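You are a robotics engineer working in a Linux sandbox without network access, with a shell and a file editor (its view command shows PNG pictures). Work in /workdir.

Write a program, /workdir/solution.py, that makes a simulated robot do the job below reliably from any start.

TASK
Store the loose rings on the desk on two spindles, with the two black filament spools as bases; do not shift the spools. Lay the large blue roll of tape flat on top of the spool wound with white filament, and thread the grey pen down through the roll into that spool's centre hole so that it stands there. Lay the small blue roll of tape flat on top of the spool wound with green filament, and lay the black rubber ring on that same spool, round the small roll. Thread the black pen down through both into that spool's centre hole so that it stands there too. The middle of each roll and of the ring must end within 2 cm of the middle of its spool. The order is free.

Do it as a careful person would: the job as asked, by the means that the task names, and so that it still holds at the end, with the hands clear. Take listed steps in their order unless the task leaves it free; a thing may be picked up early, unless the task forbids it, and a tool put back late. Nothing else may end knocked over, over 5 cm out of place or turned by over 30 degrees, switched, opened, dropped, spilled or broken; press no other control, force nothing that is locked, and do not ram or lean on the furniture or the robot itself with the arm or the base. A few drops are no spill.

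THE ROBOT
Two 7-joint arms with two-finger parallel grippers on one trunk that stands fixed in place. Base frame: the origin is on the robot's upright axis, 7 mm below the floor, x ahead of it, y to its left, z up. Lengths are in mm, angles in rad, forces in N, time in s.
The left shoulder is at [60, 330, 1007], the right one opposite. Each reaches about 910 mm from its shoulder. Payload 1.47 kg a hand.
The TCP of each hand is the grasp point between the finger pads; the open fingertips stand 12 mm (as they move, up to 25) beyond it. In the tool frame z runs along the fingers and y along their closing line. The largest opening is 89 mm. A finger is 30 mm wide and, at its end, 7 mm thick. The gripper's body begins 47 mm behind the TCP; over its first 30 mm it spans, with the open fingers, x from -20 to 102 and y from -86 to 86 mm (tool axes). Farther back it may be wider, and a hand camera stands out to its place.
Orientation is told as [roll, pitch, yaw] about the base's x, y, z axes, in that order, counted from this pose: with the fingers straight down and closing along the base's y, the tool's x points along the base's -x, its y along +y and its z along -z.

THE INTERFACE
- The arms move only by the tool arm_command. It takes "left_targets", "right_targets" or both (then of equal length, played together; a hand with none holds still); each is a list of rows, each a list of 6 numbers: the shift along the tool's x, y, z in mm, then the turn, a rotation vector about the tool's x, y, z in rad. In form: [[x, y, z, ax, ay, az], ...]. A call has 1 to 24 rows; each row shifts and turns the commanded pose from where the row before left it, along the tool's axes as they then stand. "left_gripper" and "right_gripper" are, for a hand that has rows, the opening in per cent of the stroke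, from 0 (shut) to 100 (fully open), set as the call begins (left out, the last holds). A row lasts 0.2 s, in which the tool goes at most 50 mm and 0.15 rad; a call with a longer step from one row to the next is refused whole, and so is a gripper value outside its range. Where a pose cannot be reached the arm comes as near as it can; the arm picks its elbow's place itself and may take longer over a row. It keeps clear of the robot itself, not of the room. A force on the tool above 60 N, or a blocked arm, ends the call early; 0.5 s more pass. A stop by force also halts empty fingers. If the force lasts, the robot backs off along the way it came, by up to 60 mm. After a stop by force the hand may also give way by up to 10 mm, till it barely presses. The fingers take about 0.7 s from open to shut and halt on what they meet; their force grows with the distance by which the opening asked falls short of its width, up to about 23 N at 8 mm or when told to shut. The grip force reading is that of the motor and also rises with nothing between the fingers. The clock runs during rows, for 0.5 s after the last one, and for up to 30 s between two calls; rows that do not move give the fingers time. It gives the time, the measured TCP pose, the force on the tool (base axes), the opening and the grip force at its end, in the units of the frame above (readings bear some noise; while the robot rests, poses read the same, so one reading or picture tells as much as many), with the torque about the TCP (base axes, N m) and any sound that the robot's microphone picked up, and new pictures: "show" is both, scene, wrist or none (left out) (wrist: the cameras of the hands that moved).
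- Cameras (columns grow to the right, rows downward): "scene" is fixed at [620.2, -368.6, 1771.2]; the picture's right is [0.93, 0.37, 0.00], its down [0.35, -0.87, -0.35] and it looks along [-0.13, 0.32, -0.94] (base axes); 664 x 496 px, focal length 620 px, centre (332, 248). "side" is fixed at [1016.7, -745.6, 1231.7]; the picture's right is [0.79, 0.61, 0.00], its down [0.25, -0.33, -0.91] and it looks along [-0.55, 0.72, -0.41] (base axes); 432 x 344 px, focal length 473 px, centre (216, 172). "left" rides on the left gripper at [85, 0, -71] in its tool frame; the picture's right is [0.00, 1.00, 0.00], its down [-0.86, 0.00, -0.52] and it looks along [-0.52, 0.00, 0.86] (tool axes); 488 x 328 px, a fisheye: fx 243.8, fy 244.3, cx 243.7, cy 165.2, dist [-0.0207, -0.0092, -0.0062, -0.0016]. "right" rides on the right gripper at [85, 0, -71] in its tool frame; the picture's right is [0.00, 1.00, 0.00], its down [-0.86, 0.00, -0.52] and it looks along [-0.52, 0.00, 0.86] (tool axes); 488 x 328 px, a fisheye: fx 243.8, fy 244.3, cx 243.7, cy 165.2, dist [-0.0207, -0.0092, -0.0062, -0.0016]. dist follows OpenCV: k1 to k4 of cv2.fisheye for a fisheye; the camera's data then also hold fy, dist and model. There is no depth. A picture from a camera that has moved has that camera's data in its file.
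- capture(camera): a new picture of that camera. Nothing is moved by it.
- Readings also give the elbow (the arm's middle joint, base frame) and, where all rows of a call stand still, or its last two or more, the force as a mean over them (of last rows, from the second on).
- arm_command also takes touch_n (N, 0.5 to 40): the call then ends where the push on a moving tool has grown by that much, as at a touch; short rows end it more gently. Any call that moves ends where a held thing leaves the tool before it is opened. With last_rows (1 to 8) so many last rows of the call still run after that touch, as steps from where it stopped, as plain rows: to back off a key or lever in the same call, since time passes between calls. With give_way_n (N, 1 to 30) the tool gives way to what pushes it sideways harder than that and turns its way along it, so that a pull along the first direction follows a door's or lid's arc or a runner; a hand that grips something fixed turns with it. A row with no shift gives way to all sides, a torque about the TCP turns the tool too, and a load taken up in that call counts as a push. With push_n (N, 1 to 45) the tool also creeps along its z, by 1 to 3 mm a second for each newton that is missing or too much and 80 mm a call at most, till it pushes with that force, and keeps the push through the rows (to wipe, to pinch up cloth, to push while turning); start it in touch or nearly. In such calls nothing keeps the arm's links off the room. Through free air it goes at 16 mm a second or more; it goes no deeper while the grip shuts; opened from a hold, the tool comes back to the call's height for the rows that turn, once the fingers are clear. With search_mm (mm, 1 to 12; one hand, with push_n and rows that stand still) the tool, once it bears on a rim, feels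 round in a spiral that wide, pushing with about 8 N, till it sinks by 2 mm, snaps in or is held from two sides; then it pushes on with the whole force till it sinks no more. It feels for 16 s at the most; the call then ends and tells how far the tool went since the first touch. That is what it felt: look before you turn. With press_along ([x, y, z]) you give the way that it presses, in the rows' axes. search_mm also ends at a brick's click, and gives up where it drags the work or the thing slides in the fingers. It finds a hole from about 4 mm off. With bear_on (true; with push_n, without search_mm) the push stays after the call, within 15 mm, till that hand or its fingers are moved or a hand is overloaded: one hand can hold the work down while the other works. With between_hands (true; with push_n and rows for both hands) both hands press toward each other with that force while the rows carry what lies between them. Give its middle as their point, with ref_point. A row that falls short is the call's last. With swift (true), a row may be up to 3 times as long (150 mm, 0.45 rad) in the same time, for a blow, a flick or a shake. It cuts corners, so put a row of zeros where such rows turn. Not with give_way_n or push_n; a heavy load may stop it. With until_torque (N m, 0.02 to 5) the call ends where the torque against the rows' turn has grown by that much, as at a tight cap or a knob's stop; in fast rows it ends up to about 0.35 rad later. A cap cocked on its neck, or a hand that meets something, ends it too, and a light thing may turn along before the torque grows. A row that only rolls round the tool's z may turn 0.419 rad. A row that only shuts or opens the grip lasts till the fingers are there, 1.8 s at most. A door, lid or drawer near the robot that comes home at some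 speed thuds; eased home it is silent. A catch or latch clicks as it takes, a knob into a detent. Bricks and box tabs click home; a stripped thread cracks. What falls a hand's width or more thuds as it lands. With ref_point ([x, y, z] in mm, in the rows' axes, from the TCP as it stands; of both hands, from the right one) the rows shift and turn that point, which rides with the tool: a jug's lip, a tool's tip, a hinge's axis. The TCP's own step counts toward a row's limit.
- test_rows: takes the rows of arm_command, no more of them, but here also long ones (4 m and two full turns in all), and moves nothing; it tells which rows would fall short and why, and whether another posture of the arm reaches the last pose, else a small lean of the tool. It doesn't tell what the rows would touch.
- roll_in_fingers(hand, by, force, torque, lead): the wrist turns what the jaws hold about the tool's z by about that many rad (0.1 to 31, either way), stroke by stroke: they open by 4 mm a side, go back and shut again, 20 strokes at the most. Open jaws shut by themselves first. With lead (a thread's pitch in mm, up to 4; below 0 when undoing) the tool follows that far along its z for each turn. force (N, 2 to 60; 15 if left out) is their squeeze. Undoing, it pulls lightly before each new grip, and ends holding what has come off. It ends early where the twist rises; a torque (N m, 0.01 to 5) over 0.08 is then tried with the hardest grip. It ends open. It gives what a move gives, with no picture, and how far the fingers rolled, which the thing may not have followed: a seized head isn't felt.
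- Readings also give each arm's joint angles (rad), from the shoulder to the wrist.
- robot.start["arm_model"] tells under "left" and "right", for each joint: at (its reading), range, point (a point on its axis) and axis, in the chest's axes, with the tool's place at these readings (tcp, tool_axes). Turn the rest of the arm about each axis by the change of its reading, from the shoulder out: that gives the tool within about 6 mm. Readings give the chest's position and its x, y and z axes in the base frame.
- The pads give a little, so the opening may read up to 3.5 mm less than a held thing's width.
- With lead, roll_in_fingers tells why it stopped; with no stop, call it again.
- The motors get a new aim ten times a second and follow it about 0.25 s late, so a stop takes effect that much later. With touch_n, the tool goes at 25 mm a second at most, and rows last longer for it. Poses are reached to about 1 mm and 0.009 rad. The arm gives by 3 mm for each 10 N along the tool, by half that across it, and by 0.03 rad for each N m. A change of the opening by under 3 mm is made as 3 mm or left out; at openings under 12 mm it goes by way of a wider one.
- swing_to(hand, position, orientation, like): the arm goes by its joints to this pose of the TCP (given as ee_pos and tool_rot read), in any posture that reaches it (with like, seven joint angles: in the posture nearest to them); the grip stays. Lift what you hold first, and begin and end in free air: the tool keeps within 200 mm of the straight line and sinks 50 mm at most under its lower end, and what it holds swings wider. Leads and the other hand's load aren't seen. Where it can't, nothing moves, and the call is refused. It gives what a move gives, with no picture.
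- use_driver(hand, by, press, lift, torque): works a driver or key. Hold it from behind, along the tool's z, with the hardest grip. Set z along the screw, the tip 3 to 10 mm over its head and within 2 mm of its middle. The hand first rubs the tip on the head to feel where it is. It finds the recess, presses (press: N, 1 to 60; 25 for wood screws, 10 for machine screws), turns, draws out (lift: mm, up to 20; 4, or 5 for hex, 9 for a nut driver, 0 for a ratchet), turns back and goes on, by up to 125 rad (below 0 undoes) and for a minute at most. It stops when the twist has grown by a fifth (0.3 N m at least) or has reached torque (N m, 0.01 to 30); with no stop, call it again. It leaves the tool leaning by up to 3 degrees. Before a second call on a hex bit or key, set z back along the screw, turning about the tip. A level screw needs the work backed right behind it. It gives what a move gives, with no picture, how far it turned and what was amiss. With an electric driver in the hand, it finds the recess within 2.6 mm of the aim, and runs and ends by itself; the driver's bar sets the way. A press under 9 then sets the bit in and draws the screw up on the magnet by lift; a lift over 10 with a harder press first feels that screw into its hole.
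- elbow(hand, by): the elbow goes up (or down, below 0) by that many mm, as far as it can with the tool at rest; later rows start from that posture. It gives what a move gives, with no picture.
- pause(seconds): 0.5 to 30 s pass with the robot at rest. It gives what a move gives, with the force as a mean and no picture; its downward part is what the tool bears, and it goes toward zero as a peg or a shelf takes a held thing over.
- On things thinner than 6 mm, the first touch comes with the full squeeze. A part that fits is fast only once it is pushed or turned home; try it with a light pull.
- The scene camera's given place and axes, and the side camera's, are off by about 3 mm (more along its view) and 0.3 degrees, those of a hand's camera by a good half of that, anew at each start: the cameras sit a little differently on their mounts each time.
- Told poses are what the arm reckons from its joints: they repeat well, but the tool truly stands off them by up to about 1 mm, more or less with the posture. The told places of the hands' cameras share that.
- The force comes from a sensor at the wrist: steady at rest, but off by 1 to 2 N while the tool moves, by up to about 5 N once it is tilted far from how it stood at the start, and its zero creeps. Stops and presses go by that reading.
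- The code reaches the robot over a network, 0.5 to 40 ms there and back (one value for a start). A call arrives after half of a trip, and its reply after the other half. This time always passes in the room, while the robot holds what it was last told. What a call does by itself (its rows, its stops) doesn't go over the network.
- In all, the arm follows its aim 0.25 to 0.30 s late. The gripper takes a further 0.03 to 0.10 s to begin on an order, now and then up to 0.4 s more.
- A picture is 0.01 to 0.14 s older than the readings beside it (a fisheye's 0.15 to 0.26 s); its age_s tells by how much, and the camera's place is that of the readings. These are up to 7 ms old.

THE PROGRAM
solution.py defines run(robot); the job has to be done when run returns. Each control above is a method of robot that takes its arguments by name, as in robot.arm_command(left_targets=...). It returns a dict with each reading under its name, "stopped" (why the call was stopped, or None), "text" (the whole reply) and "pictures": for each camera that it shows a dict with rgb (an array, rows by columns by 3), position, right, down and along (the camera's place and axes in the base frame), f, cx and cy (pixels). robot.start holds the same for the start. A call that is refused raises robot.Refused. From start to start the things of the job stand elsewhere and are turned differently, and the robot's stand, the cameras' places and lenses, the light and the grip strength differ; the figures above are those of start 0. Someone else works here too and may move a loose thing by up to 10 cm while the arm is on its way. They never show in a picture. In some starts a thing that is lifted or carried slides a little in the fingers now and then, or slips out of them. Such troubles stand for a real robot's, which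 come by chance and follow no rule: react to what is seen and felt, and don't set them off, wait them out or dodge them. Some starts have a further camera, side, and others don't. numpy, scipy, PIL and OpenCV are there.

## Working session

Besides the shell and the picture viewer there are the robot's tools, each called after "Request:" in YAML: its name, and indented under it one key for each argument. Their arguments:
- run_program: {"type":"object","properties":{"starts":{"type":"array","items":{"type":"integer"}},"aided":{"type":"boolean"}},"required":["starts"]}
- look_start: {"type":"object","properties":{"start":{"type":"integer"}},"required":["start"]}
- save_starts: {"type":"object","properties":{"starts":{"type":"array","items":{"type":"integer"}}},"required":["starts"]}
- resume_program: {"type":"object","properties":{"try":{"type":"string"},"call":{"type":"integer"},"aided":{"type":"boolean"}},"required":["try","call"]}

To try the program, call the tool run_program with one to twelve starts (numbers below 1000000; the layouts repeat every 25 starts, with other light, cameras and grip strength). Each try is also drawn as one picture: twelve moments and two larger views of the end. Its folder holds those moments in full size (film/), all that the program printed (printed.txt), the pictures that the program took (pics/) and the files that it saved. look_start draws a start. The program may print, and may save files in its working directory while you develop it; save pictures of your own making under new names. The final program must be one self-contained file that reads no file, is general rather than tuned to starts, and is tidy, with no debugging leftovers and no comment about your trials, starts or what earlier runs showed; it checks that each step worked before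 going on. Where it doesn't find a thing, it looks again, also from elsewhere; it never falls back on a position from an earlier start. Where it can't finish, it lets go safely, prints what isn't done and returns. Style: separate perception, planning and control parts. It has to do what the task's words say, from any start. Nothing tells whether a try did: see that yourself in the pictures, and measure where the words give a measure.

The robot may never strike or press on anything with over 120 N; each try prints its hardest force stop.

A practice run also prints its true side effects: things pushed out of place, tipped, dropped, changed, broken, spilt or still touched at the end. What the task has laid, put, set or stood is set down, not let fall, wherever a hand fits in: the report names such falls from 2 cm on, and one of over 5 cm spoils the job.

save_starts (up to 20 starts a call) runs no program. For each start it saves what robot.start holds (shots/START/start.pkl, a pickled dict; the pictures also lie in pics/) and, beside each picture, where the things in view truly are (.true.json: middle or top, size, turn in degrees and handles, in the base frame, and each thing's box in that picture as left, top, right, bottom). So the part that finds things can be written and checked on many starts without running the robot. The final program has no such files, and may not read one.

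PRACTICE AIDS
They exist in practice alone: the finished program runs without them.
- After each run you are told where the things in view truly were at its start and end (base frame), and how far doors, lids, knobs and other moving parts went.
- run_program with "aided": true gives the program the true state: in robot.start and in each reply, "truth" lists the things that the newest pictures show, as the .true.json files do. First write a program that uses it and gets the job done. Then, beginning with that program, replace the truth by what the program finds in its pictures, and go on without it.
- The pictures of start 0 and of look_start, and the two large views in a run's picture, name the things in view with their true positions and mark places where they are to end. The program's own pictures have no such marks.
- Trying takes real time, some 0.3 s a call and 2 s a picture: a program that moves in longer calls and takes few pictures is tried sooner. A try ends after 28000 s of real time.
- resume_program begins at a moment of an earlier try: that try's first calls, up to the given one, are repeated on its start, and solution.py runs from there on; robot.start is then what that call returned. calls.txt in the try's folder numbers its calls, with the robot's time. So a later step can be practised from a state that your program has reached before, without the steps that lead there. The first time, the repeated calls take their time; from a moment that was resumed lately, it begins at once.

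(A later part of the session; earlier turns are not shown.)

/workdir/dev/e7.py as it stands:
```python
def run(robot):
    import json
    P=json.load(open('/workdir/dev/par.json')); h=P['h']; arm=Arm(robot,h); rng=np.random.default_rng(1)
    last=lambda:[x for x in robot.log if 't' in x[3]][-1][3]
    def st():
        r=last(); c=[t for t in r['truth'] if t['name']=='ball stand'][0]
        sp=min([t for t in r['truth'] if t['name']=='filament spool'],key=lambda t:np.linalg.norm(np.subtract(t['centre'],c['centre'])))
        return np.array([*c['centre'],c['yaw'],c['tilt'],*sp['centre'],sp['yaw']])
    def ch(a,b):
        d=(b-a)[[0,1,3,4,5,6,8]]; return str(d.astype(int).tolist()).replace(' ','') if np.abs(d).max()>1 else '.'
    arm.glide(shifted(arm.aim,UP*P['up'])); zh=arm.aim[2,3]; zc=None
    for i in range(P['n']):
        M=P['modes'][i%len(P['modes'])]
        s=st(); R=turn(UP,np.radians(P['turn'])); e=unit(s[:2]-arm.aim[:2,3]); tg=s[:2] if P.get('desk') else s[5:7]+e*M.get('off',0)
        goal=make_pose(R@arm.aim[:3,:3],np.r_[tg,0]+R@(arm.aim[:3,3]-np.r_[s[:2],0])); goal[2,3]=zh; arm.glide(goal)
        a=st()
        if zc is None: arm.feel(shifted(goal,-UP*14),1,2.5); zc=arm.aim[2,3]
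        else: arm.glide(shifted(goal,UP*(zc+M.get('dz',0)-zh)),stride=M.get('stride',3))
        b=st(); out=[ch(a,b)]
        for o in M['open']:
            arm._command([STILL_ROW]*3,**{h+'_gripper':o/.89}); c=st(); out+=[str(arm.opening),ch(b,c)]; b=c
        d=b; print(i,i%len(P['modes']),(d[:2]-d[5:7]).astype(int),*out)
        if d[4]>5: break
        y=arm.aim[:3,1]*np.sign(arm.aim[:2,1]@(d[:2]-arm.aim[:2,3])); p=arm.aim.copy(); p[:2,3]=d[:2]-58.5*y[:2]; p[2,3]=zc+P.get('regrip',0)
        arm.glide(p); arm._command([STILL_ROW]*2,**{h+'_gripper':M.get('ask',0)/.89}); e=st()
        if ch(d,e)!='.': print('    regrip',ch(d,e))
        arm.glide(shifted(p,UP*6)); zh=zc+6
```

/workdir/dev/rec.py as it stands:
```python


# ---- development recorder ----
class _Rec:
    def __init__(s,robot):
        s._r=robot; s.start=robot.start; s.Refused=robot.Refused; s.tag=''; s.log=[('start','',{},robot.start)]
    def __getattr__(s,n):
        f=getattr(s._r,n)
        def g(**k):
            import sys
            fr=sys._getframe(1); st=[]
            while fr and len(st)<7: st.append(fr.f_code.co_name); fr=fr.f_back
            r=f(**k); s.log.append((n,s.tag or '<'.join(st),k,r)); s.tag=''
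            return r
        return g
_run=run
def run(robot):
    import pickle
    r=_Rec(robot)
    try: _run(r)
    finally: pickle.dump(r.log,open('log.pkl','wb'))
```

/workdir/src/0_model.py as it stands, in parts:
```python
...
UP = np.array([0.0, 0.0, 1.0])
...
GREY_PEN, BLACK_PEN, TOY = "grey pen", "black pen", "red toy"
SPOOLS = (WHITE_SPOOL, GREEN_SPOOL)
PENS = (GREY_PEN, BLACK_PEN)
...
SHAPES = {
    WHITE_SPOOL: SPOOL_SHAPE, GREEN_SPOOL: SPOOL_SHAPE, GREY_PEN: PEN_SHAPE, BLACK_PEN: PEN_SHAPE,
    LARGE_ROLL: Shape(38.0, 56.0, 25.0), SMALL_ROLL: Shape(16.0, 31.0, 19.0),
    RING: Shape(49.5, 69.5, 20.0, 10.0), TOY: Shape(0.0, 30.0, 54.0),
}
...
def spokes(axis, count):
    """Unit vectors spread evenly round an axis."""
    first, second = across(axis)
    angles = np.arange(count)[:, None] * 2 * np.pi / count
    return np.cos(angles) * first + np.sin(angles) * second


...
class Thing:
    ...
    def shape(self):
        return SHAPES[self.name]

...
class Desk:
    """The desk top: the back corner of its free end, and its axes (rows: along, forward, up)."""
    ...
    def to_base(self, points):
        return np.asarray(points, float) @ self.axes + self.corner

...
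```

Request:
resume_program:
  try: "runs/006_start13"
  call: 20
  aided: true

```text
start 13: the program ran to its end; ended at 221 s after 181 calls; force stops 0; side effects: ball ring is still touched; picture: runs/013_start13/film.png
truly, at the start (base frame, mm): masking tape middle [634.0, 30.0, 756.0], turned -92.0 degrees; filament spool middle [513.0, -133.0, 763.0], turned 137.0 degrees; pen middle [519.0, 77.0, 748.0], turned -151.0 degrees; insulating tape middle [375.0, -76.0, 753.0], turned -32.0 degrees; filament spool middle [644.0, -322.0, 763.0], turned 87.0 degrees; ball stand middle [792.0, -194.0, 753.0], turned 52.0 degrees; pen middle [447.0, -243.0, 748.0], turned -78.0 degrees
truly, at the end (base frame, mm): masking tape middle [634.0, 30.0, 756.0], turned -92.0 degrees; filament spool middle [513.0, -133.0, 763.0], turned 137.0 degrees; pen middle [519.0, 77.0, 748.0], turned -151.0 degrees; insulating tape middle [375.0, -76.0, 753.0], turned -32.0 degrees; filament spool middle [612.0, -317.0, 763.0], turned 76.0 degrees; ball stand middle [619.0, -316.0, 799.0], turned -10.0 degrees; pen middle [447.0, -243.0, 748.0], turned -78.0 degrees; keyboard esc key middle [710.0, -430.0, 758.0], slid to -0.0 (shut 0.0, open 3.0); keyboard letter a key middle [744.0, -409.0, 758.0], slid to -0.0 (shut 0.0, open 3.0); keyboard letter q key middle [756.0, -392.0, 758.0], slid to -0.0 (shut 0.0, open 3.0); keyboard one key middle [767.0, -374.0, 758.0], slid to -0.0 (shut 0.0, open 3.0); keyboard letter z key middle [734.0, -427.0, 758.0], slid to -0.0 (shut 0.0, open 3.0); keyboard letter s key middle [757.0, -424.0, 758.0], slid to -0.0 (shut 0.0, open 3.0); keyboard letter w key middle [768.0, -407.0, 758.0], slid to -0.0 (shut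 0.0, open 3.0); keyboard two key middle [779.0, -389.0, 758.0], slid to -0.0 (shut 0.0, open 3.0); keyboard letter x key middle [746.0, -442.0, 758.0], slid to -0.0 (shut 0.0, open 3.0)
truly, parts that move: keyboard esc key slides from 0 (shut) to 3 (open) mm: -0 at the start, -0 to -0 on the way, -0 at the end; keyboard letter z key slides from 0 (shut) to 3 (open) mm: -0 at the start, -0 to -0 on the way, -0 at the end; keyboard letter a key slides from 0 (shut) to 3 (open) mm: -0 at the start, -0 to -0 on the way, -0 at the end; keyboard letter q key slides from 0 (shut) to 3 (open) mm: -0 at the start, -0 to -0 on the way, -0 at the end; keyboard one key slides from 0 (shut) to 3 (open) mm: -0 at the start, -0 to -0 on the way, -0 at the end; keyboard letter x key slides from 0 (shut) to 3 (open) mm: -0 at the start, -0 to -0 on the way, -0 at the end; keyboard letter s key slides from 0 (shut) to 3 (open) mm: -0 at the start, -0 to -0 on the way, -0 at the end; keyboard letter w key slides from 0 (shut) to 3 (open) mm: -0 at the start, -0 to -0 on the way, -0 at the end
0 0 [9 2] . 44.0 .
1 1 [-8 -4] . 44.0 .
2 0 [9 2] . 44.0 .
3 1 [-7 -3] . 44.0 .
4 0 [8 2] . 44.0 .
5 1 [-8 -1] . 44.0 .
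6 0 [8 2] . 44.0 .
7 1 [-9  0] . 44.0 [0,2,0,0,0,0,0]
8 0 [8 0] . 44.0 .
9 1 [-7 -1] . 44.0 .
10 0 [8 0] . 44.0 .
11 1 [-7  1] . 44.0 .
12 0 [9 0] . 44.0 .
13 1 [-7  0] . 44.0 .
14 0 [9 0] . 44.0 .
15 1 [-8  0] . 44.0 .
16 0 [ 8 -3] . 44.0 [0,-2,0,0,0,0,0]
17 1 [-7  1] . 44.0 .
18 0 [ 9 -2] . 44.0 [1,-2,0,1,0,-1,0]
19 1 [-8  1] . 44.0 .
20 0 [ 8 -2] . 44.0 .
    regrip [0,0,0,0,-2,0,-1]
21 1 [-8  1] . 44.0 [-1,-2,0,0,0,0,0]
    regrip [0,0,0,0,-4,1,-1]
22 0 [ 9 -2] . 44.0 .
    regrip [0,0,0,0,-2,1,-1]
23 1 [-8  2] . 44.0 .
24 0 [11 -2] . 44.0 [6,0,2,0,2,-1,1]
25 1 [-8  2] . 44.0 .
    regrip [0,-1,1,0,-2,0,-2]
26 0 [10 -2] . 43.5 [2,1,2,0,1,0,0]
    regrip [1,-1,0,0,-2,1,-1]
27 1 [-7  5] . 43.5 [3,-1,0,0,4,-2,0]
    regrip [1,1,-6,1,-5,-1,-2]
28 0 [ 8 -3] . 44.0 .
    regrip [1,0,1,0,-3,2,-1]
29 1 [-7  4] . 44.0 .
    regrip [2,0,0,1,-11,3,-2]
```

```bash
cd /workdir && python3 - <<'E'
import pickle,numpy as np
L=pickle.load(open('runs/013_start13/log.pkl','rb'))
for j in list(range(14,20))+list(range(146,152))+list(range(164,182)):
    n,tag,k,r=L[j]; c=[t for t in r['truth'] if t['name']=='ball stand'][0]; sp=[t for t in r['truth'] if t['name']=='filament spool'][-1]
    print(j,str(k.get('right_gripper',''))[:2],r['right_width'],np.array(r['right_ee_pos']),r['right_tool_rot'],r.get('right_mean force',r['right_ft_force']),c['centre'],c['yaw'],c['tilt'],sp['centre'][:2],sp['yaw'])
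E
```

```text
14  22.1 [ 595.  -334.1  816.3] [-0.002, 0.0, -1.309] [0.0, -0.1, -1.3] [651.0, -319.0, 799.0] 38.0 0 [643.0, -321.0] 87.0
15  22.1 [ 595.6 -333.8  811. ] [-0.002, 0.0, -1.309] [0.2, -0.1, -1.2] [652.0, -319.0, 793.0] 38.0 0 [643.0, -321.0] 87.0
16 49 44.0 [ 595.2 -333.9  810.2] [0.0, 0.0, -1.309] [0.08, 0.0, -0.09] [652.0, -319.0, 793.0] 38.0 0 [643.0, -321.0] 87.0
17  44.0 [ 595.2 -333.9  810.2] [0.0, 0.0, -1.309] [0.1, 0.0, -0.1] [652.0, -319.0, 793.0] 38.0 0 [643.0, -321.0] 87.0
18 0. 22.1 [ 595.9 -334.   810.1] [-0.002, 0.0, -1.309] [-0.02, -0.16, 0.04] [652.0, -319.0, 793.0] 38.0 0 [643.0, -321.0] 87.0
19  22.1 [ 595.6 -333.9  816. ] [-0.004, 0.0, -1.307] [-0.1, 0.0, -1.4] [651.0, -319.0, 799.0] 38.0 0 [643.0, -321.0] 87.0
146  22.1 [ 586.8 -299.8  813.7] [-0.002, 0.003, -1.962] [0.6, 0.3, -1.6] [640.0, -322.0, 798.0] 0.0 0 [633.0, -319.0] 83.0
147  22.1 [ 586.6 -299.8  808.8] [0.002, 0.002, -1.962] [0.0, 0.0, 0.6] [640.0, -322.0, 793.0] 0.0 0 [633.0, -319.0] 83.0
148 49 44.0 [ 586.6 -299.9  807.7] [0.0, 0.002, -1.962] [0.23, 0.14, 0.4] [646.0, -322.0, 793.0] 2.0 0 [635.0, -320.0] 84.0
149  44.0 [ 592.5 -299.6  808.2] [0.002, 0.002, -1.962] [0.3, 0.0, 0.1] [646.0, -322.0, 793.0] 2.0 0 [635.0, -320.0] 84.0
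150 0. 22.1 [ 593.  -299.8  808.9] [0.004, 0.002, -1.962] [1.22, -0.17, 1.11] [647.0, -323.0, 793.0] 2.0 0 [634.0, -320.0] 83.0
151  22.1 [ 592.6 -299.7  814.2] [-0.002, 0.002, -1.962] [0.1, 0.4, -1.2] [646.0, -322.0, 798.0] 2.0 1 [634.0, -320.0] 83.0
164  21.6 [ 573.  -286.8  813.9] [-0.005, 0.003, -2.049] [0.4, 0.1, -1.3] [624.0, -315.0, 798.0] -1.0 1 [630.0, -319.0] 81.0
165  21.6 [ 573.1 -287.   809. ] [-0.002, 0.004, -2.049] [0.7, 0.3, 1.5] [624.0, -315.0, 793.0] -1.0 0 [630.0, -319.0] 81.0
166 49 43.5 [ 572.7 -287.1  807.7] [-0.002, 0.004, -2.049] [0.38, 0.12, 0.83] [627.0, -316.0, 793.0] -1.0 0 [634.0, -321.0] 81.0
167  43.5 [ 575.7 -288.9  807.7] [-0.002, 0.004, -2.049] [0.4, 0.4, 0.0] [627.0, -316.0, 793.0] -1.0 0 [634.0, -321.0] 81.0
168 0. 22.1 [ 576.1 -289.   808.8] [0.002, 0.004, -2.048] [1.24, 0.84, 1.64] [628.0, -315.0, 793.0] -7.0 1 [629.0, -322.0] 79.0
169  22.1 [ 574.9 -289.3  813.1] [-0.003, 0.004, -2.051] [0.2, 0.3, -1.2] [627.0, -316.0, 797.0] -7.0 1 [629.0, -322.0] 79.0
170  22.1 [ 585.5 -297.3  812.9] [-0.007, 0.004, -2.08] [0.2, 0.4, -1.4] [636.0, -325.0, 797.0] -9.0 1 [629.0, -322.0] 79.0
171  22.1 [ 585.9 -297.2  809.7] [-0.002, 0.009, -2.079] [-0.5, 0.0, 2.7] [637.0, -325.0, 794.0] -8.0 1 [629.0, -322.0] 79.0
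172 49 44.0 [ 585.9 -297.3  809.6] [-0.004, 0.011, -2.081] [0.37, 0.27, 0.03] [637.0, -325.0, 793.0] -9.0 0 [629.0, -322.0] 79.0
173  44.0 [ 586.2 -296.1  807.5] [0.001, 0.005, -2.081] [0.4, 0.5, 0.1] [637.0, -325.0, 793.0] -9.0 0 [629.0, -322.0] 79.0
174 0. 22.1 [ 587.1 -296.5  808.7] [0.0, 0.003, -2.081] [0.66, 0.02, 1.98] [638.0, -325.0, 794.0] -8.0 0 [626.0, -320.0] 78.0
175  22.1 [ 586.4 -296.3  812.9] [-0.004, 0.004, -2.08] [0.5, 0.2, -1.5] [637.0, -325.0, 797.0] -8.0 0 [625.0, -320.0] 78.0
176  22.1 [ 567.7 -286.3  812.8] [-0.007, 0.003, -2.112] [0.2, 0.2, -1.4] [617.0, -316.0, 797.0] -10.0 0 [625.0, -320.0] 78.0
177  22.1 [ 568.7 -286.   809. ] [-0.003, 0.004, -2.112] [-0.8, 0.3, 2.4] [618.0, -316.0, 793.0] -10.0 0 [625.0, -320.0] 78.0
178 49 44.0 [ 568.7 -286.   809. ] [-0.005, 0.004, -2.112] [0.55, 0.28, -0.09] [618.0, -316.0, 793.0] -10.0 0 [625.0, -320.0] 78.0
179  44.0 [ 568.9 -286.   807.8] [-0.005, 0.004, -2.112] [0.3, 0.6, 0.0] [618.0, -316.0, 793.0] -10.0 0 [625.0, -320.0] 78.0
180 0. 22.1 [ 569.4 -286.1  808.9] [0.0, 0.004, -2.11] [1.3, 0.41, 1.36] [620.0, -316.0, 794.0] -10.0 1 [614.0, -317.0] 76.0
181  22.1 [ 569.3 -286.4  814.1] [-0.005, 0.003, -2.112] [0.5, 0.4, -1.5] [619.0, -316.0, 799.0] -10.0 1 [612.0, -317.0] 76.0
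```

```bash
cd /workdir && sed -i 's/        if d\[4\]>5: break/        if d[4]>5: break\n        arm.aim[2,3]=arm.pose[2,3]/' dev/e7.py && cat src/0_model.py src/2_planning.py src/3_control.py dev/e7.py dev/rec.py > solution.py && echo '{"h":"right","n":48,"turn":1.3,"up":-12,"modes":[{"open":[44],"off":6},{"open":[44],"off":-6},{"open":[44],"off":3.5},{"open":[44],"off":-3.5}]}' > dev/par.json
```

```text
(no output)
```

Request:
resume_program:
  try: "runs/006_start13"
  call: 20
  aided: true

```text
start 13: the program ran to its end; ended at 336 s after 289 calls; force stops 0; side effects: ball ring is still touched; picture: runs/014_start13/film.png
truly, at the start (base frame, mm): masking tape middle [634.0, 30.0, 756.0], turned -92.0 degrees; filament spool middle [513.0, -133.0, 763.0], turned 137.0 degrees; pen middle [519.0, 77.0, 748.0], turned -151.0 degrees; insulating tape middle [375.0, -76.0, 753.0], turned -32.0 degrees; filament spool middle [644.0, -322.0, 763.0], turned 87.0 degrees; ball stand middle [792.0, -194.0, 753.0], turned 52.0 degrees; pen middle [447.0, -243.0, 748.0], turned -78.0 degrees
truly, at the end (base frame, mm): masking tape middle [634.0, 30.0, 756.0], turned -92.0 degrees; filament spool middle [513.0, -133.0, 763.0], turned 137.0 degrees; pen middle [519.0, 77.0, 748.0], turned -151.0 degrees; insulating tape middle [375.0, -76.0, 753.0], turned -32.0 degrees; filament spool middle [646.0, -329.0, 763.0], turned 83.0 degrees; ball stand middle [646.0, -332.0, 800.0], turned 107.0 degrees; pen middle [447.0, -243.0, 748.0], turned -78.0 degrees; keyboard esc key middle [710.0, -430.0, 758.0], slid to -0.0 (shut 0.0, open 3.0); keyboard letter z key middle [734.0, -427.0, 758.0], slid to -0.0 (shut 0.0, open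 3.0); keyboard letter a key middle [744.0, -409.0, 758.0], slid to -0.0 (shut 0.0, open 3.0); keyboard letter q key middle [756.0, -392.0, 758.0], slid to -0.0 (shut 0.0, open 3.0); keyboard letter x key middle [746.0, -442.0, 758.0], slid to -0.0 (shut 0.0, open 3.0); keyboard letter s key middle [757.0, -424.0, 758.0], slid to -0.0 (shut 0.0, open 3.0); keyboard one key middle [767.0, -374.0, 758.0], slid to -0.0 (shut 0.0, open 3.0); keyboard letter w key middle [768.0, -407.0, 758.0], slid to -0.0 (shut 0.0, open 3.0); keyboard letter c key middle [758.0, -457.0, 758.0], slid to -0.0 (shut 0.0, open 3.0)
truly, parts that move: keyboard esc key slides from 0 (shut) to 3 (open) mm: -0 at the start, -0 to -0 on the way, -0 at the end; keyboard letter z key slides from 0 (shut) to 3 (open) mm: -0 at the start, -0 to -0 on the way, -0 at the end; keyboard letter a key slides from 0 (shut) to 3 (open) mm: -0 at the start, -0 to -0 on the way, -0 at the end; keyboard letter q key slides from 0 (shut) to 3 (open) mm: -0 at the start, -0 to -0 on the way, -0 at the end; keyboard one key slides from 0 (shut) to 3 (open) mm: -0 at the start, -0 to -0 on the way, -0 at the end; keyboard letter x key slides from 0 (shut) to 3 (open) mm: -0 at the start, -0 to -0 on the way, -0 at the end; keyboard letter s key slides from 0 (shut) to 3 (open) mm: -0 at the start, -0 to -0 on the way, -0 at the end; keyboard letter w key slides from 0 (shut) to 3 (open) mm: -0 at the start, -0 to -0 on the way, -0 at the end
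0 0 [7 2] . 44.0 .
1 1 [-5 -2] . 44.0 .
2 2 [4 1] . 44.0 .
3 3 [-3 -1] . 44.0 .
4 0 [ 5 10] . 44.0 [0,1,1,0,1,-7,-1]
5 1 [-5 -3] . 44.0 .
6 2 [3 1] . 44.0 .
7 3 [-2 -2] . 44.0 .
8 0 [5 6] . 44.0 [0,3,0,0,0,-1,-1]
9 1 [-5 -3] . 44.0 .
10 2 [-6 -4] . 44.0 .
11 3 [-3 -1] . 44.0 .
12 0 [5 3] . 44.0 .
13 1 [-7 -3] . 44.0 .
14 2 [4 0] . 44.0 .
15 3 [ 2 -6] . 44.0 [4,-3,-1,0,0,0,0]
16 0 [5 4] . 44.0 .
17 1 [-4 -5] . 44.0 .
18 2 [3 3] . 44.0 .
19 3 [-2 -3] . 44.0 .
20 0 [5 4] . 44.0 .
21 1 [-4 -5] . 44.0 .
22 2 [3 2] . 44.0 .
23 3 [-2 -3] . 44.0 .
24 0 [4 5] . 44.0 .
25 1 [-3 -6] . 44.0 .
26 2 [-4 10] . 44.0 [-5,5,6,0,1,-2,1]
27 3 [-2 -4] . 43.5 .
28 0 [-2 12] . 43.5 [-5,6,-1,0,0,-1,0]
29 1 [-3 -5] . 43.5 .
30 2 [11  3] . 43.5 [8,0,1,1,-1,0,-1]
31 3 [-1 -3] . 43.5 .
32 0 [3 5] . 43.5 .
33 1 [-2 -6] . 43.5 .
34 2 [ 2 14] . 43.5 [-1,11,0,3,0,-1,0]
    regrip [0,-1,0,-2,0,0,-1]
35 3 [ 0 -3] [1,0,2,1,0,0,0] 43.2 [0,0,0,-2,0,0,0]
36 0 [3 6] . 43.5 .
37 1 [-2 -6] . 43.5 .
38 2 [4 3] . 43.5 .
39 3 [-1 -3] . 43.5 .
40 0 [2 6] . 43.5 .
41 1 [-1 -6] . 43.5 .
42 2 [1 4] . 44.0 .
43 3 [-1 -4] . 44.0 .
44 0 [0 6] . 44.0 .
45 1 [ 0 -6] . 44.0 .
46 2 [0 3] . 44.0 .
47 3 [ 0 -3] . 43.5 .
```

```bash
cd /workdir && cat > dev/data.py <<'E'
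import pickle,glob,json,numpy as np,cv2,os
KIND={'rubber ring':'ball stand','small roll':'insulating tape','large roll':'masking tape','grey pen':'pen','black pen':'pen','white spool':'filament spool','green spool':'filament spool','red toy':'rubber stress toy'}
def name_truth(T,prev):
    out=dict(prev)
    for n,k in KIND.items():
        c=[t for t in T if t['name']==k]
        if k in('pen','filament spool'):
            if len(c)==2: out[n]=c[n in('black pen','green spool')]
            elif len(c)==1 and n in prev:
                twins=[m for m in KIND if KIND[m]==k and m in prev]
                if min(twins,key=lambda m:np.linalg.norm(np.subtract(prev[m]['centre'],c[0]['centre'])))==n: out[n]=c[0]
        elif c: out[n]=c[0]
    return out
def load(dirs):
    R=[]
    for d in dirs:
        L=pickle.load(open(d+'/log.pkl','rb')); tr={}; s=int(d.split('start')[-1])
        for i,(n,tag,k,r) in enumerate(L):
            tr=name_truth(r.get('truth',[]),tr)
            if 't' in r: rd={a:b for a,b in r.items() if a not in('pictures','truth','text')}
            if n=='capture': R.append(dict(s=s,i=i,tag=tag,cam=k['camera'],pic=r['pictures'][k['camera']],truth=tr,rd=rd,dir=d))
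    return R
def gamma(im,g=.6): return (255*(np.clip(im,0,255)/255.)**g).astype(np.uint8)
def montage(ims,n,f='/tmp/a.png'):
    ims=list(ims)
    while len(ims)%n: ims.append(ims[0]*0)
    m=np.vstack([np.hstack(ims[i:i+n]) for i in range(0,len(ims),n)]); cv2.imwrite(f,m[:,:,::-1] if m.ndim==3 else m)
if __name__=='__main__':
    R=load(sorted(glob.glob('/workdir/runs/00[56]_*'))); pickle.dump(R,open('/workdir/dev/set1.pkl','wb')); print(len(R))
E
python3 dev/data.py && python3 - <<'E'
import sys; sys.path.insert(0,'/workdir/dev')
from data import *
R=pickle.load(open('/workdir/dev/set1.pkl','rb'))
print({k:v for k,v in R[1]['pic'].items() if k!='rgb'}); print({k:v for k,v in R[0]['pic'].items() if k!='rgb'})
montage([cv2.resize(gamma(r['pic']['rgb']),None,fx=.75,fy=.75,interpolation=cv2.INTER_AREA) for r in R if r['tag']=='survey'][:9],3)
E
```

```text
320
{'position': array([ 404.4, -122.1,  984.8]), 'right': array([-2.602e-01,  9.656e-01,  3.000e-04]), 'down': array([0.6077, 0.1635, 0.7771]), 'along': array([ 0.7503,  0.2024, -0.6294]), 'f': 243.8, 'cx': 243.7, 'cy': 165.2, 'fy': 244.3, 'dist': array([-0.0207, -0.0092, -0.0062, -0.0016]), 'model': 'fisheye', 'age_s': 0.179}
{'position': array([ 620.2, -368.6, 1771.2]), 'right': array([0.9287, 0.3708, 0.    ]), 'down': array([ 0.348 , -0.8715, -0.3455]), 'along': array([-0.1281,  0.3209, -0.9384]), 'f': 620.3, 'cx': 332.0, 'cy': 248.0, 'age_s': 0.033}
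```

View /tmp/a.png

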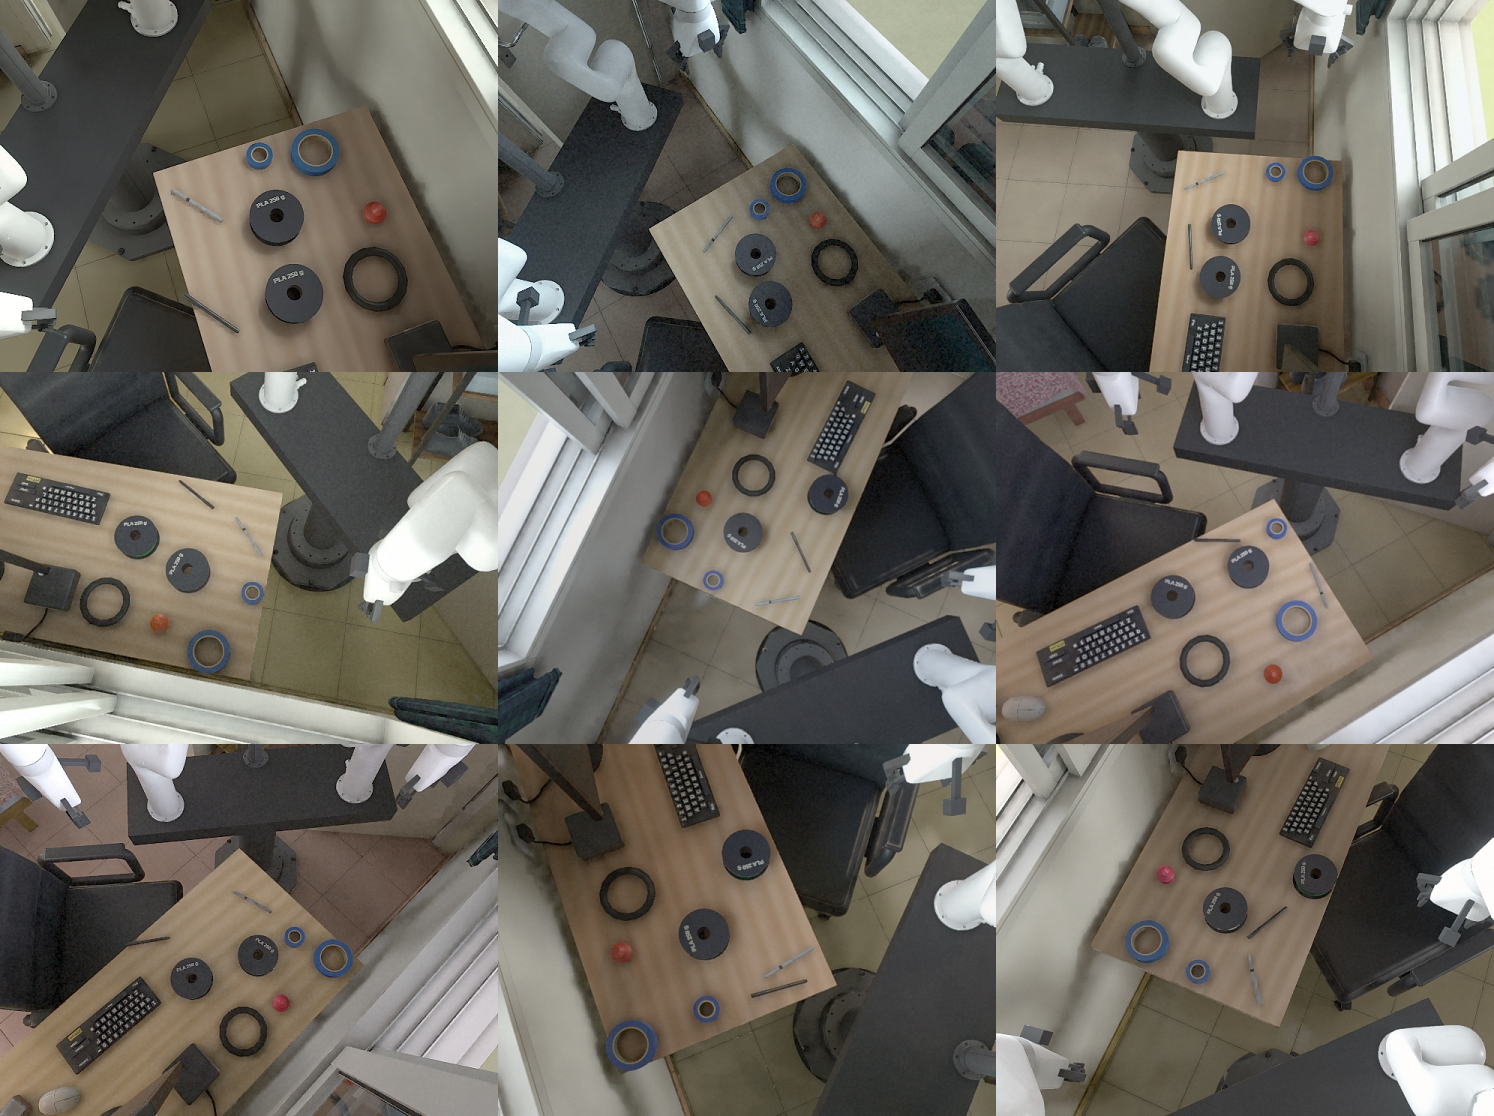

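```bash
cd /workdir && python3 - <<'E'
import sys; sys.path.insert(0,'/workdir/dev')
from data import *
R=pickle.load(open('/workdir/dev/set1.pkl','rb'))
tags=['spool:white spool','spool:green spool','look:small roll','look:rubber ring','look:large roll','look:black pen','look:grey pen','placed:small roll','placed:large roll','placed:black pen']
ims=[]
for ss in ((0,4,11,12,0,0,4,5,7,11),(12,13,2,5,3,13,12,4,2,7)):
  for t,s in zip(tags,ss):
    r=[r for r in R if r['tag']==t and r['s']==s][0]; ims.append(cv2.resize(gamma(r['pic']['rgb']),None,fx=.75,fy=.75,interpolation=cv2.INTER_AREA))
montage(ims,5)
E
```

```text
(no output)
```

View /tmp/a.png

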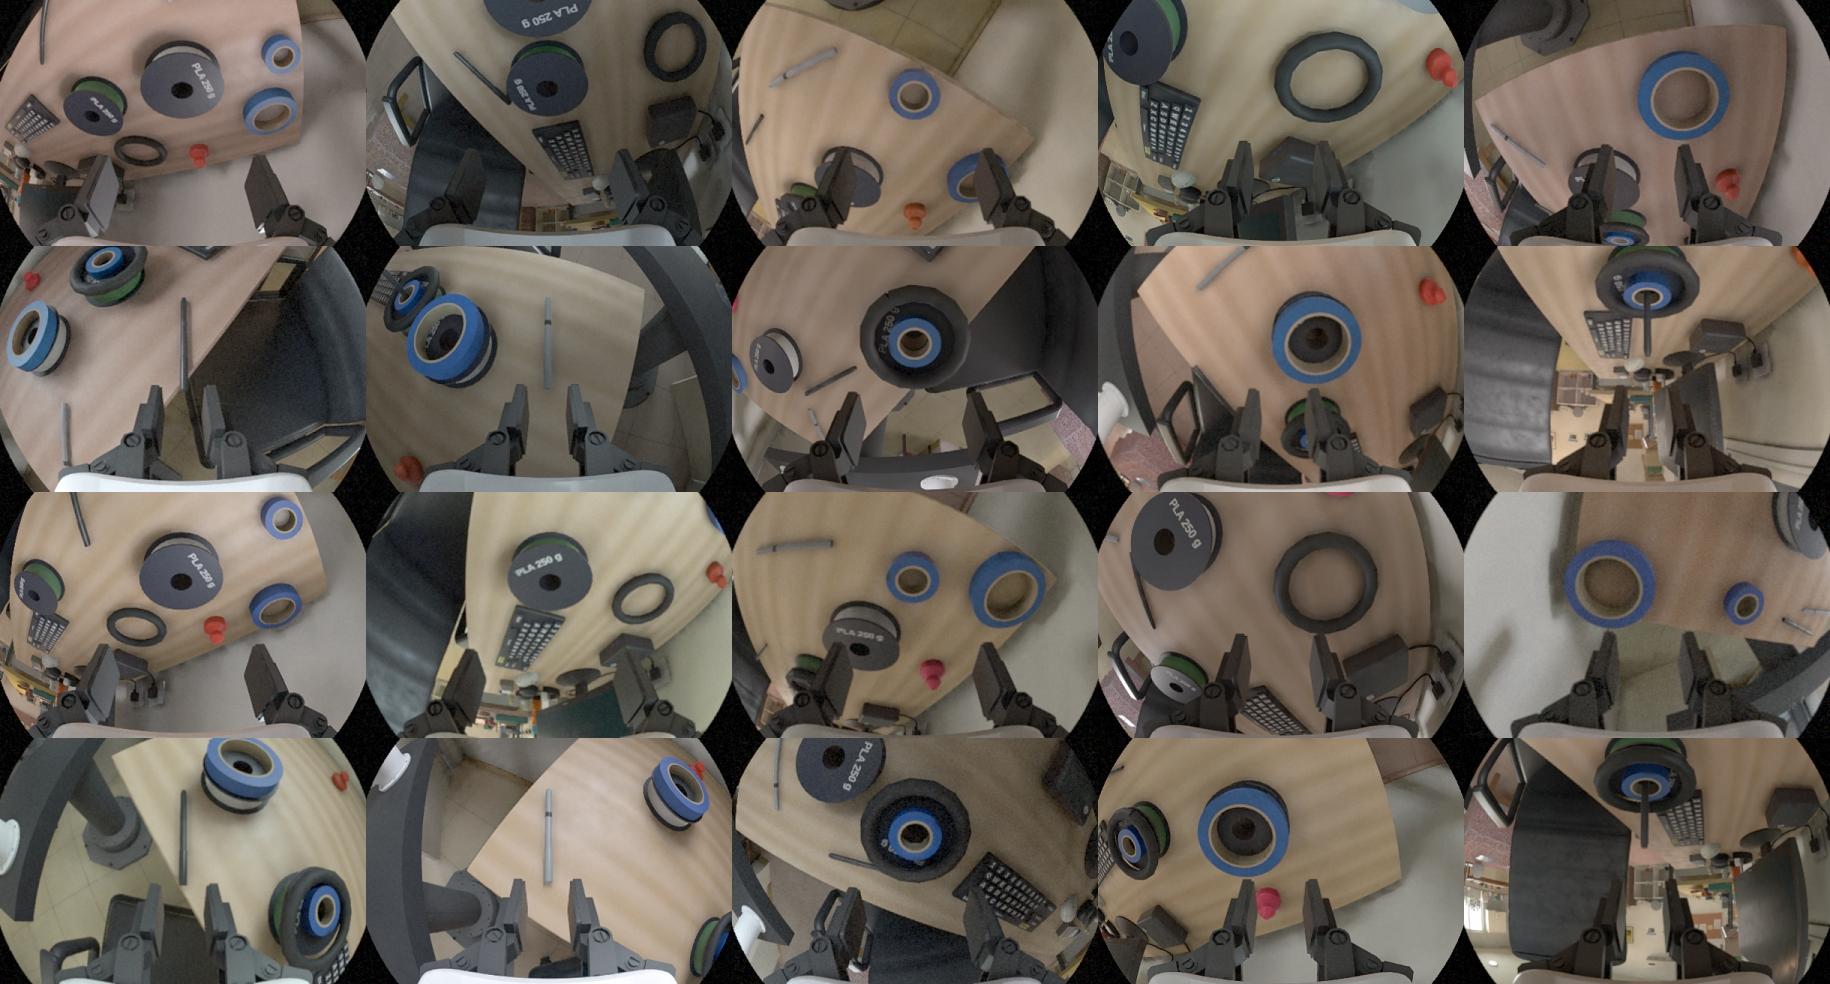

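```bash
cd /workdir && cat > /tmp/st.py <<'E'
import sys; sys.path.insert(0,'/workdir/dev')
from data import *
exec(open('/workdir/src/0_model.py').read())
R=pickle.load(open('/workdir/dev/set1.pkl','rb')); D=pickle.load(open('/workdir/dev/desk.pkl','rb'))
def proj(p,X):
    d=(X-p['position'])@np.array([p['right'],p['down'],p['along']]).T
    if 'dist' in p:
        r=np.hypot(d[...,0],d[...,1]); th=np.arctan2(r,d[...,2]); k=th*np.polyval([*p['dist'][::-1],1],th**2)/r
    else: k=1/d[...,2]
    return d[...,:2]*k[...,None]*[p['f'],p.get('fy',p['f'])]+[p['cx'],p['cy']]
def samp(p,X):
    uv=proj(p,X); h,w=p['rgb'].shape[:2]; ok=(uv[:,0]>30)&(uv[:,0]<w-30)&(uv[:,1]>1)&(uv[:,1]<(190 if 'dist' in p else h-1))
    if ok.sum()<8: return None
    l=np.log(cv2.remap(p['rgb'].astype(np.float32),uv[ok][None].astype(np.float32),None,1)[0]+6)
    return np.c_[l.mean(1),l[:,0]-l[:,2],l[:,1]-(l[:,0]+l[:,2])/2]
if __name__=='__main__':
  S={}
  for r in R:
    if not(r['tag'].startswith(('spool','look'))): continue
    O,u,v,z=D[r['s']]; desk=Desk(np.r_[O,z],np.array([[*u,0],[*v,0],[0,0,1.]])); p=r['pic']
    g=desk.to_base(list(product(np.arange(20,480,12),np.arange(20,530,12),[0]))); t=samp(p,g)
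    if t is None: continue
    t=t[t[:,1]>np.percentile(t[:,1],35)]; ref=np.median(t,0); S.setdefault('ref',[]).append(ref)
    for n,t in r['truth'].items():
        c=np.array(t['centre']); sh=SHAPES[n]; a=np.radians(t['yaw'])
        if c[2]>z+30: continue
        if n in SPOOLS and not r['tag'].startswith('spool'): continue
        if n in PENS and r['tag']!='look:'+n: continue
        X=c+np.linspace(-60,60,30)[:,None]*[np.cos(a),np.sin(a),0] if n in PENS else c+UP*sh.length/2*(n!=TOY)+spokes(UP,40)*(sh.inner+sh.outer)/2*(1 if n!=TOY else .5)
        t=samp(p,X)
        if t is not None: S.setdefault(n,[]).append(np.median(t,0)-ref)
  for n,v in S.items():
    v=np.array(v); print(n,len(v),*[np.percentile(v[:,i],[0,10,50,90,100]).round(2) for i in range(3)])
  ims=[]
  for s,tag,n in ((0,'hover:black pen','green spool'),(13,'look:black pen','white spool'),(5,'look:large roll','large roll'),(5,'look:small roll','small roll')):
    r=[r for r in R if r['tag']==tag and r['s']==s][0]; p=r['pic']; c=np.array(r['truth'][n]['centre']); sh=SHAPES[n]
    if n=='green spool': r=[r for r in R if r['tag']=='spool:white spool' and r['s']==5][0]; n='white spool'; p=r['pic']; c=np.array(r['truth'][n]['centre'])
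    g=np.linspace(-1.5,1.5,450)*sh.outer; X,Y=np.meshgrid(g,g); ims.append(gamma(cv2.remap(p['rgb'],proj(p,c+np.dstack([X,Y,X*0+sh.length/2])).astype(np.float32),None,cv2.INTER_CUBIC)))
    for rr in (150,150*sh.inner/sh.outer):
        for a in np.arange(0,6.28,.3): cv2.circle(ims[-1],(int(225+rr*np.cos(a)),int(225+rr*np.sin(a))),1,(255,0,0),-1)
  montage(ims,4)
E
python3 /tmp/st.py
```

```text
ref 80 [3.7  4.01 4.28 4.68 5.  ] [0.25 0.33 0.46 0.58 0.6 ] [-0.06 -0.01  0.02  0.07  0.09]
small roll 24 [-0.71 -0.68 -0.38 -0.08  0.11] [-1.72 -1.59 -1.23 -0.95 -0.86] [-0.15 -0.14 -0.1  -0.03  0.09]
large roll 28 [-0.99 -0.77 -0.54 -0.3   0.14] [-1.63 -1.52 -1.36 -0.95  0.04] [-0.21 -0.13 -0.07  0.01  0.09]
white spool 18 [-0.96 -0.92 -0.67  0.22  0.32] [-0.75 -0.67 -0.57 -0.47 -0.45] [-0.08 -0.07 -0.04 -0.01  0.01]
green spool 19 [-1.15 -1.06 -0.95 -0.7  -0.49] [-0.7  -0.62 -0.53 -0.46 -0.35] [-0.1  -0.09 -0.05 -0.02 -0.01]
rubber ring 27 [-1.87 -1.51 -1.19 -0.79 -0.34] [-0.56 -0.49 -0.34 -0.06 -0.04] [-0.03 -0.02  0.    0.03  0.05]
red toy 31 [-1.48 -1.37 -0.68 -0.26 -0.16] [0.4  0.55 1.02 1.65 1.73] [-1.07 -0.92 -0.54 -0.14 -0.04]
black pen 9 [-0.87 -0.8  -0.72 -0.43  0.18] [-0.54 -0.54 -0.46 -0.4  -0.39] [-0.05 -0.03 -0.02  0.01  0.03]
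grey pen 16 [-0.31 -0.22  0.19  0.48  0.57] [-0.58 -0.57 -0.48 -0.41 -0.39] [-0.05 -0.04 -0.01  0.02  0.03]
```

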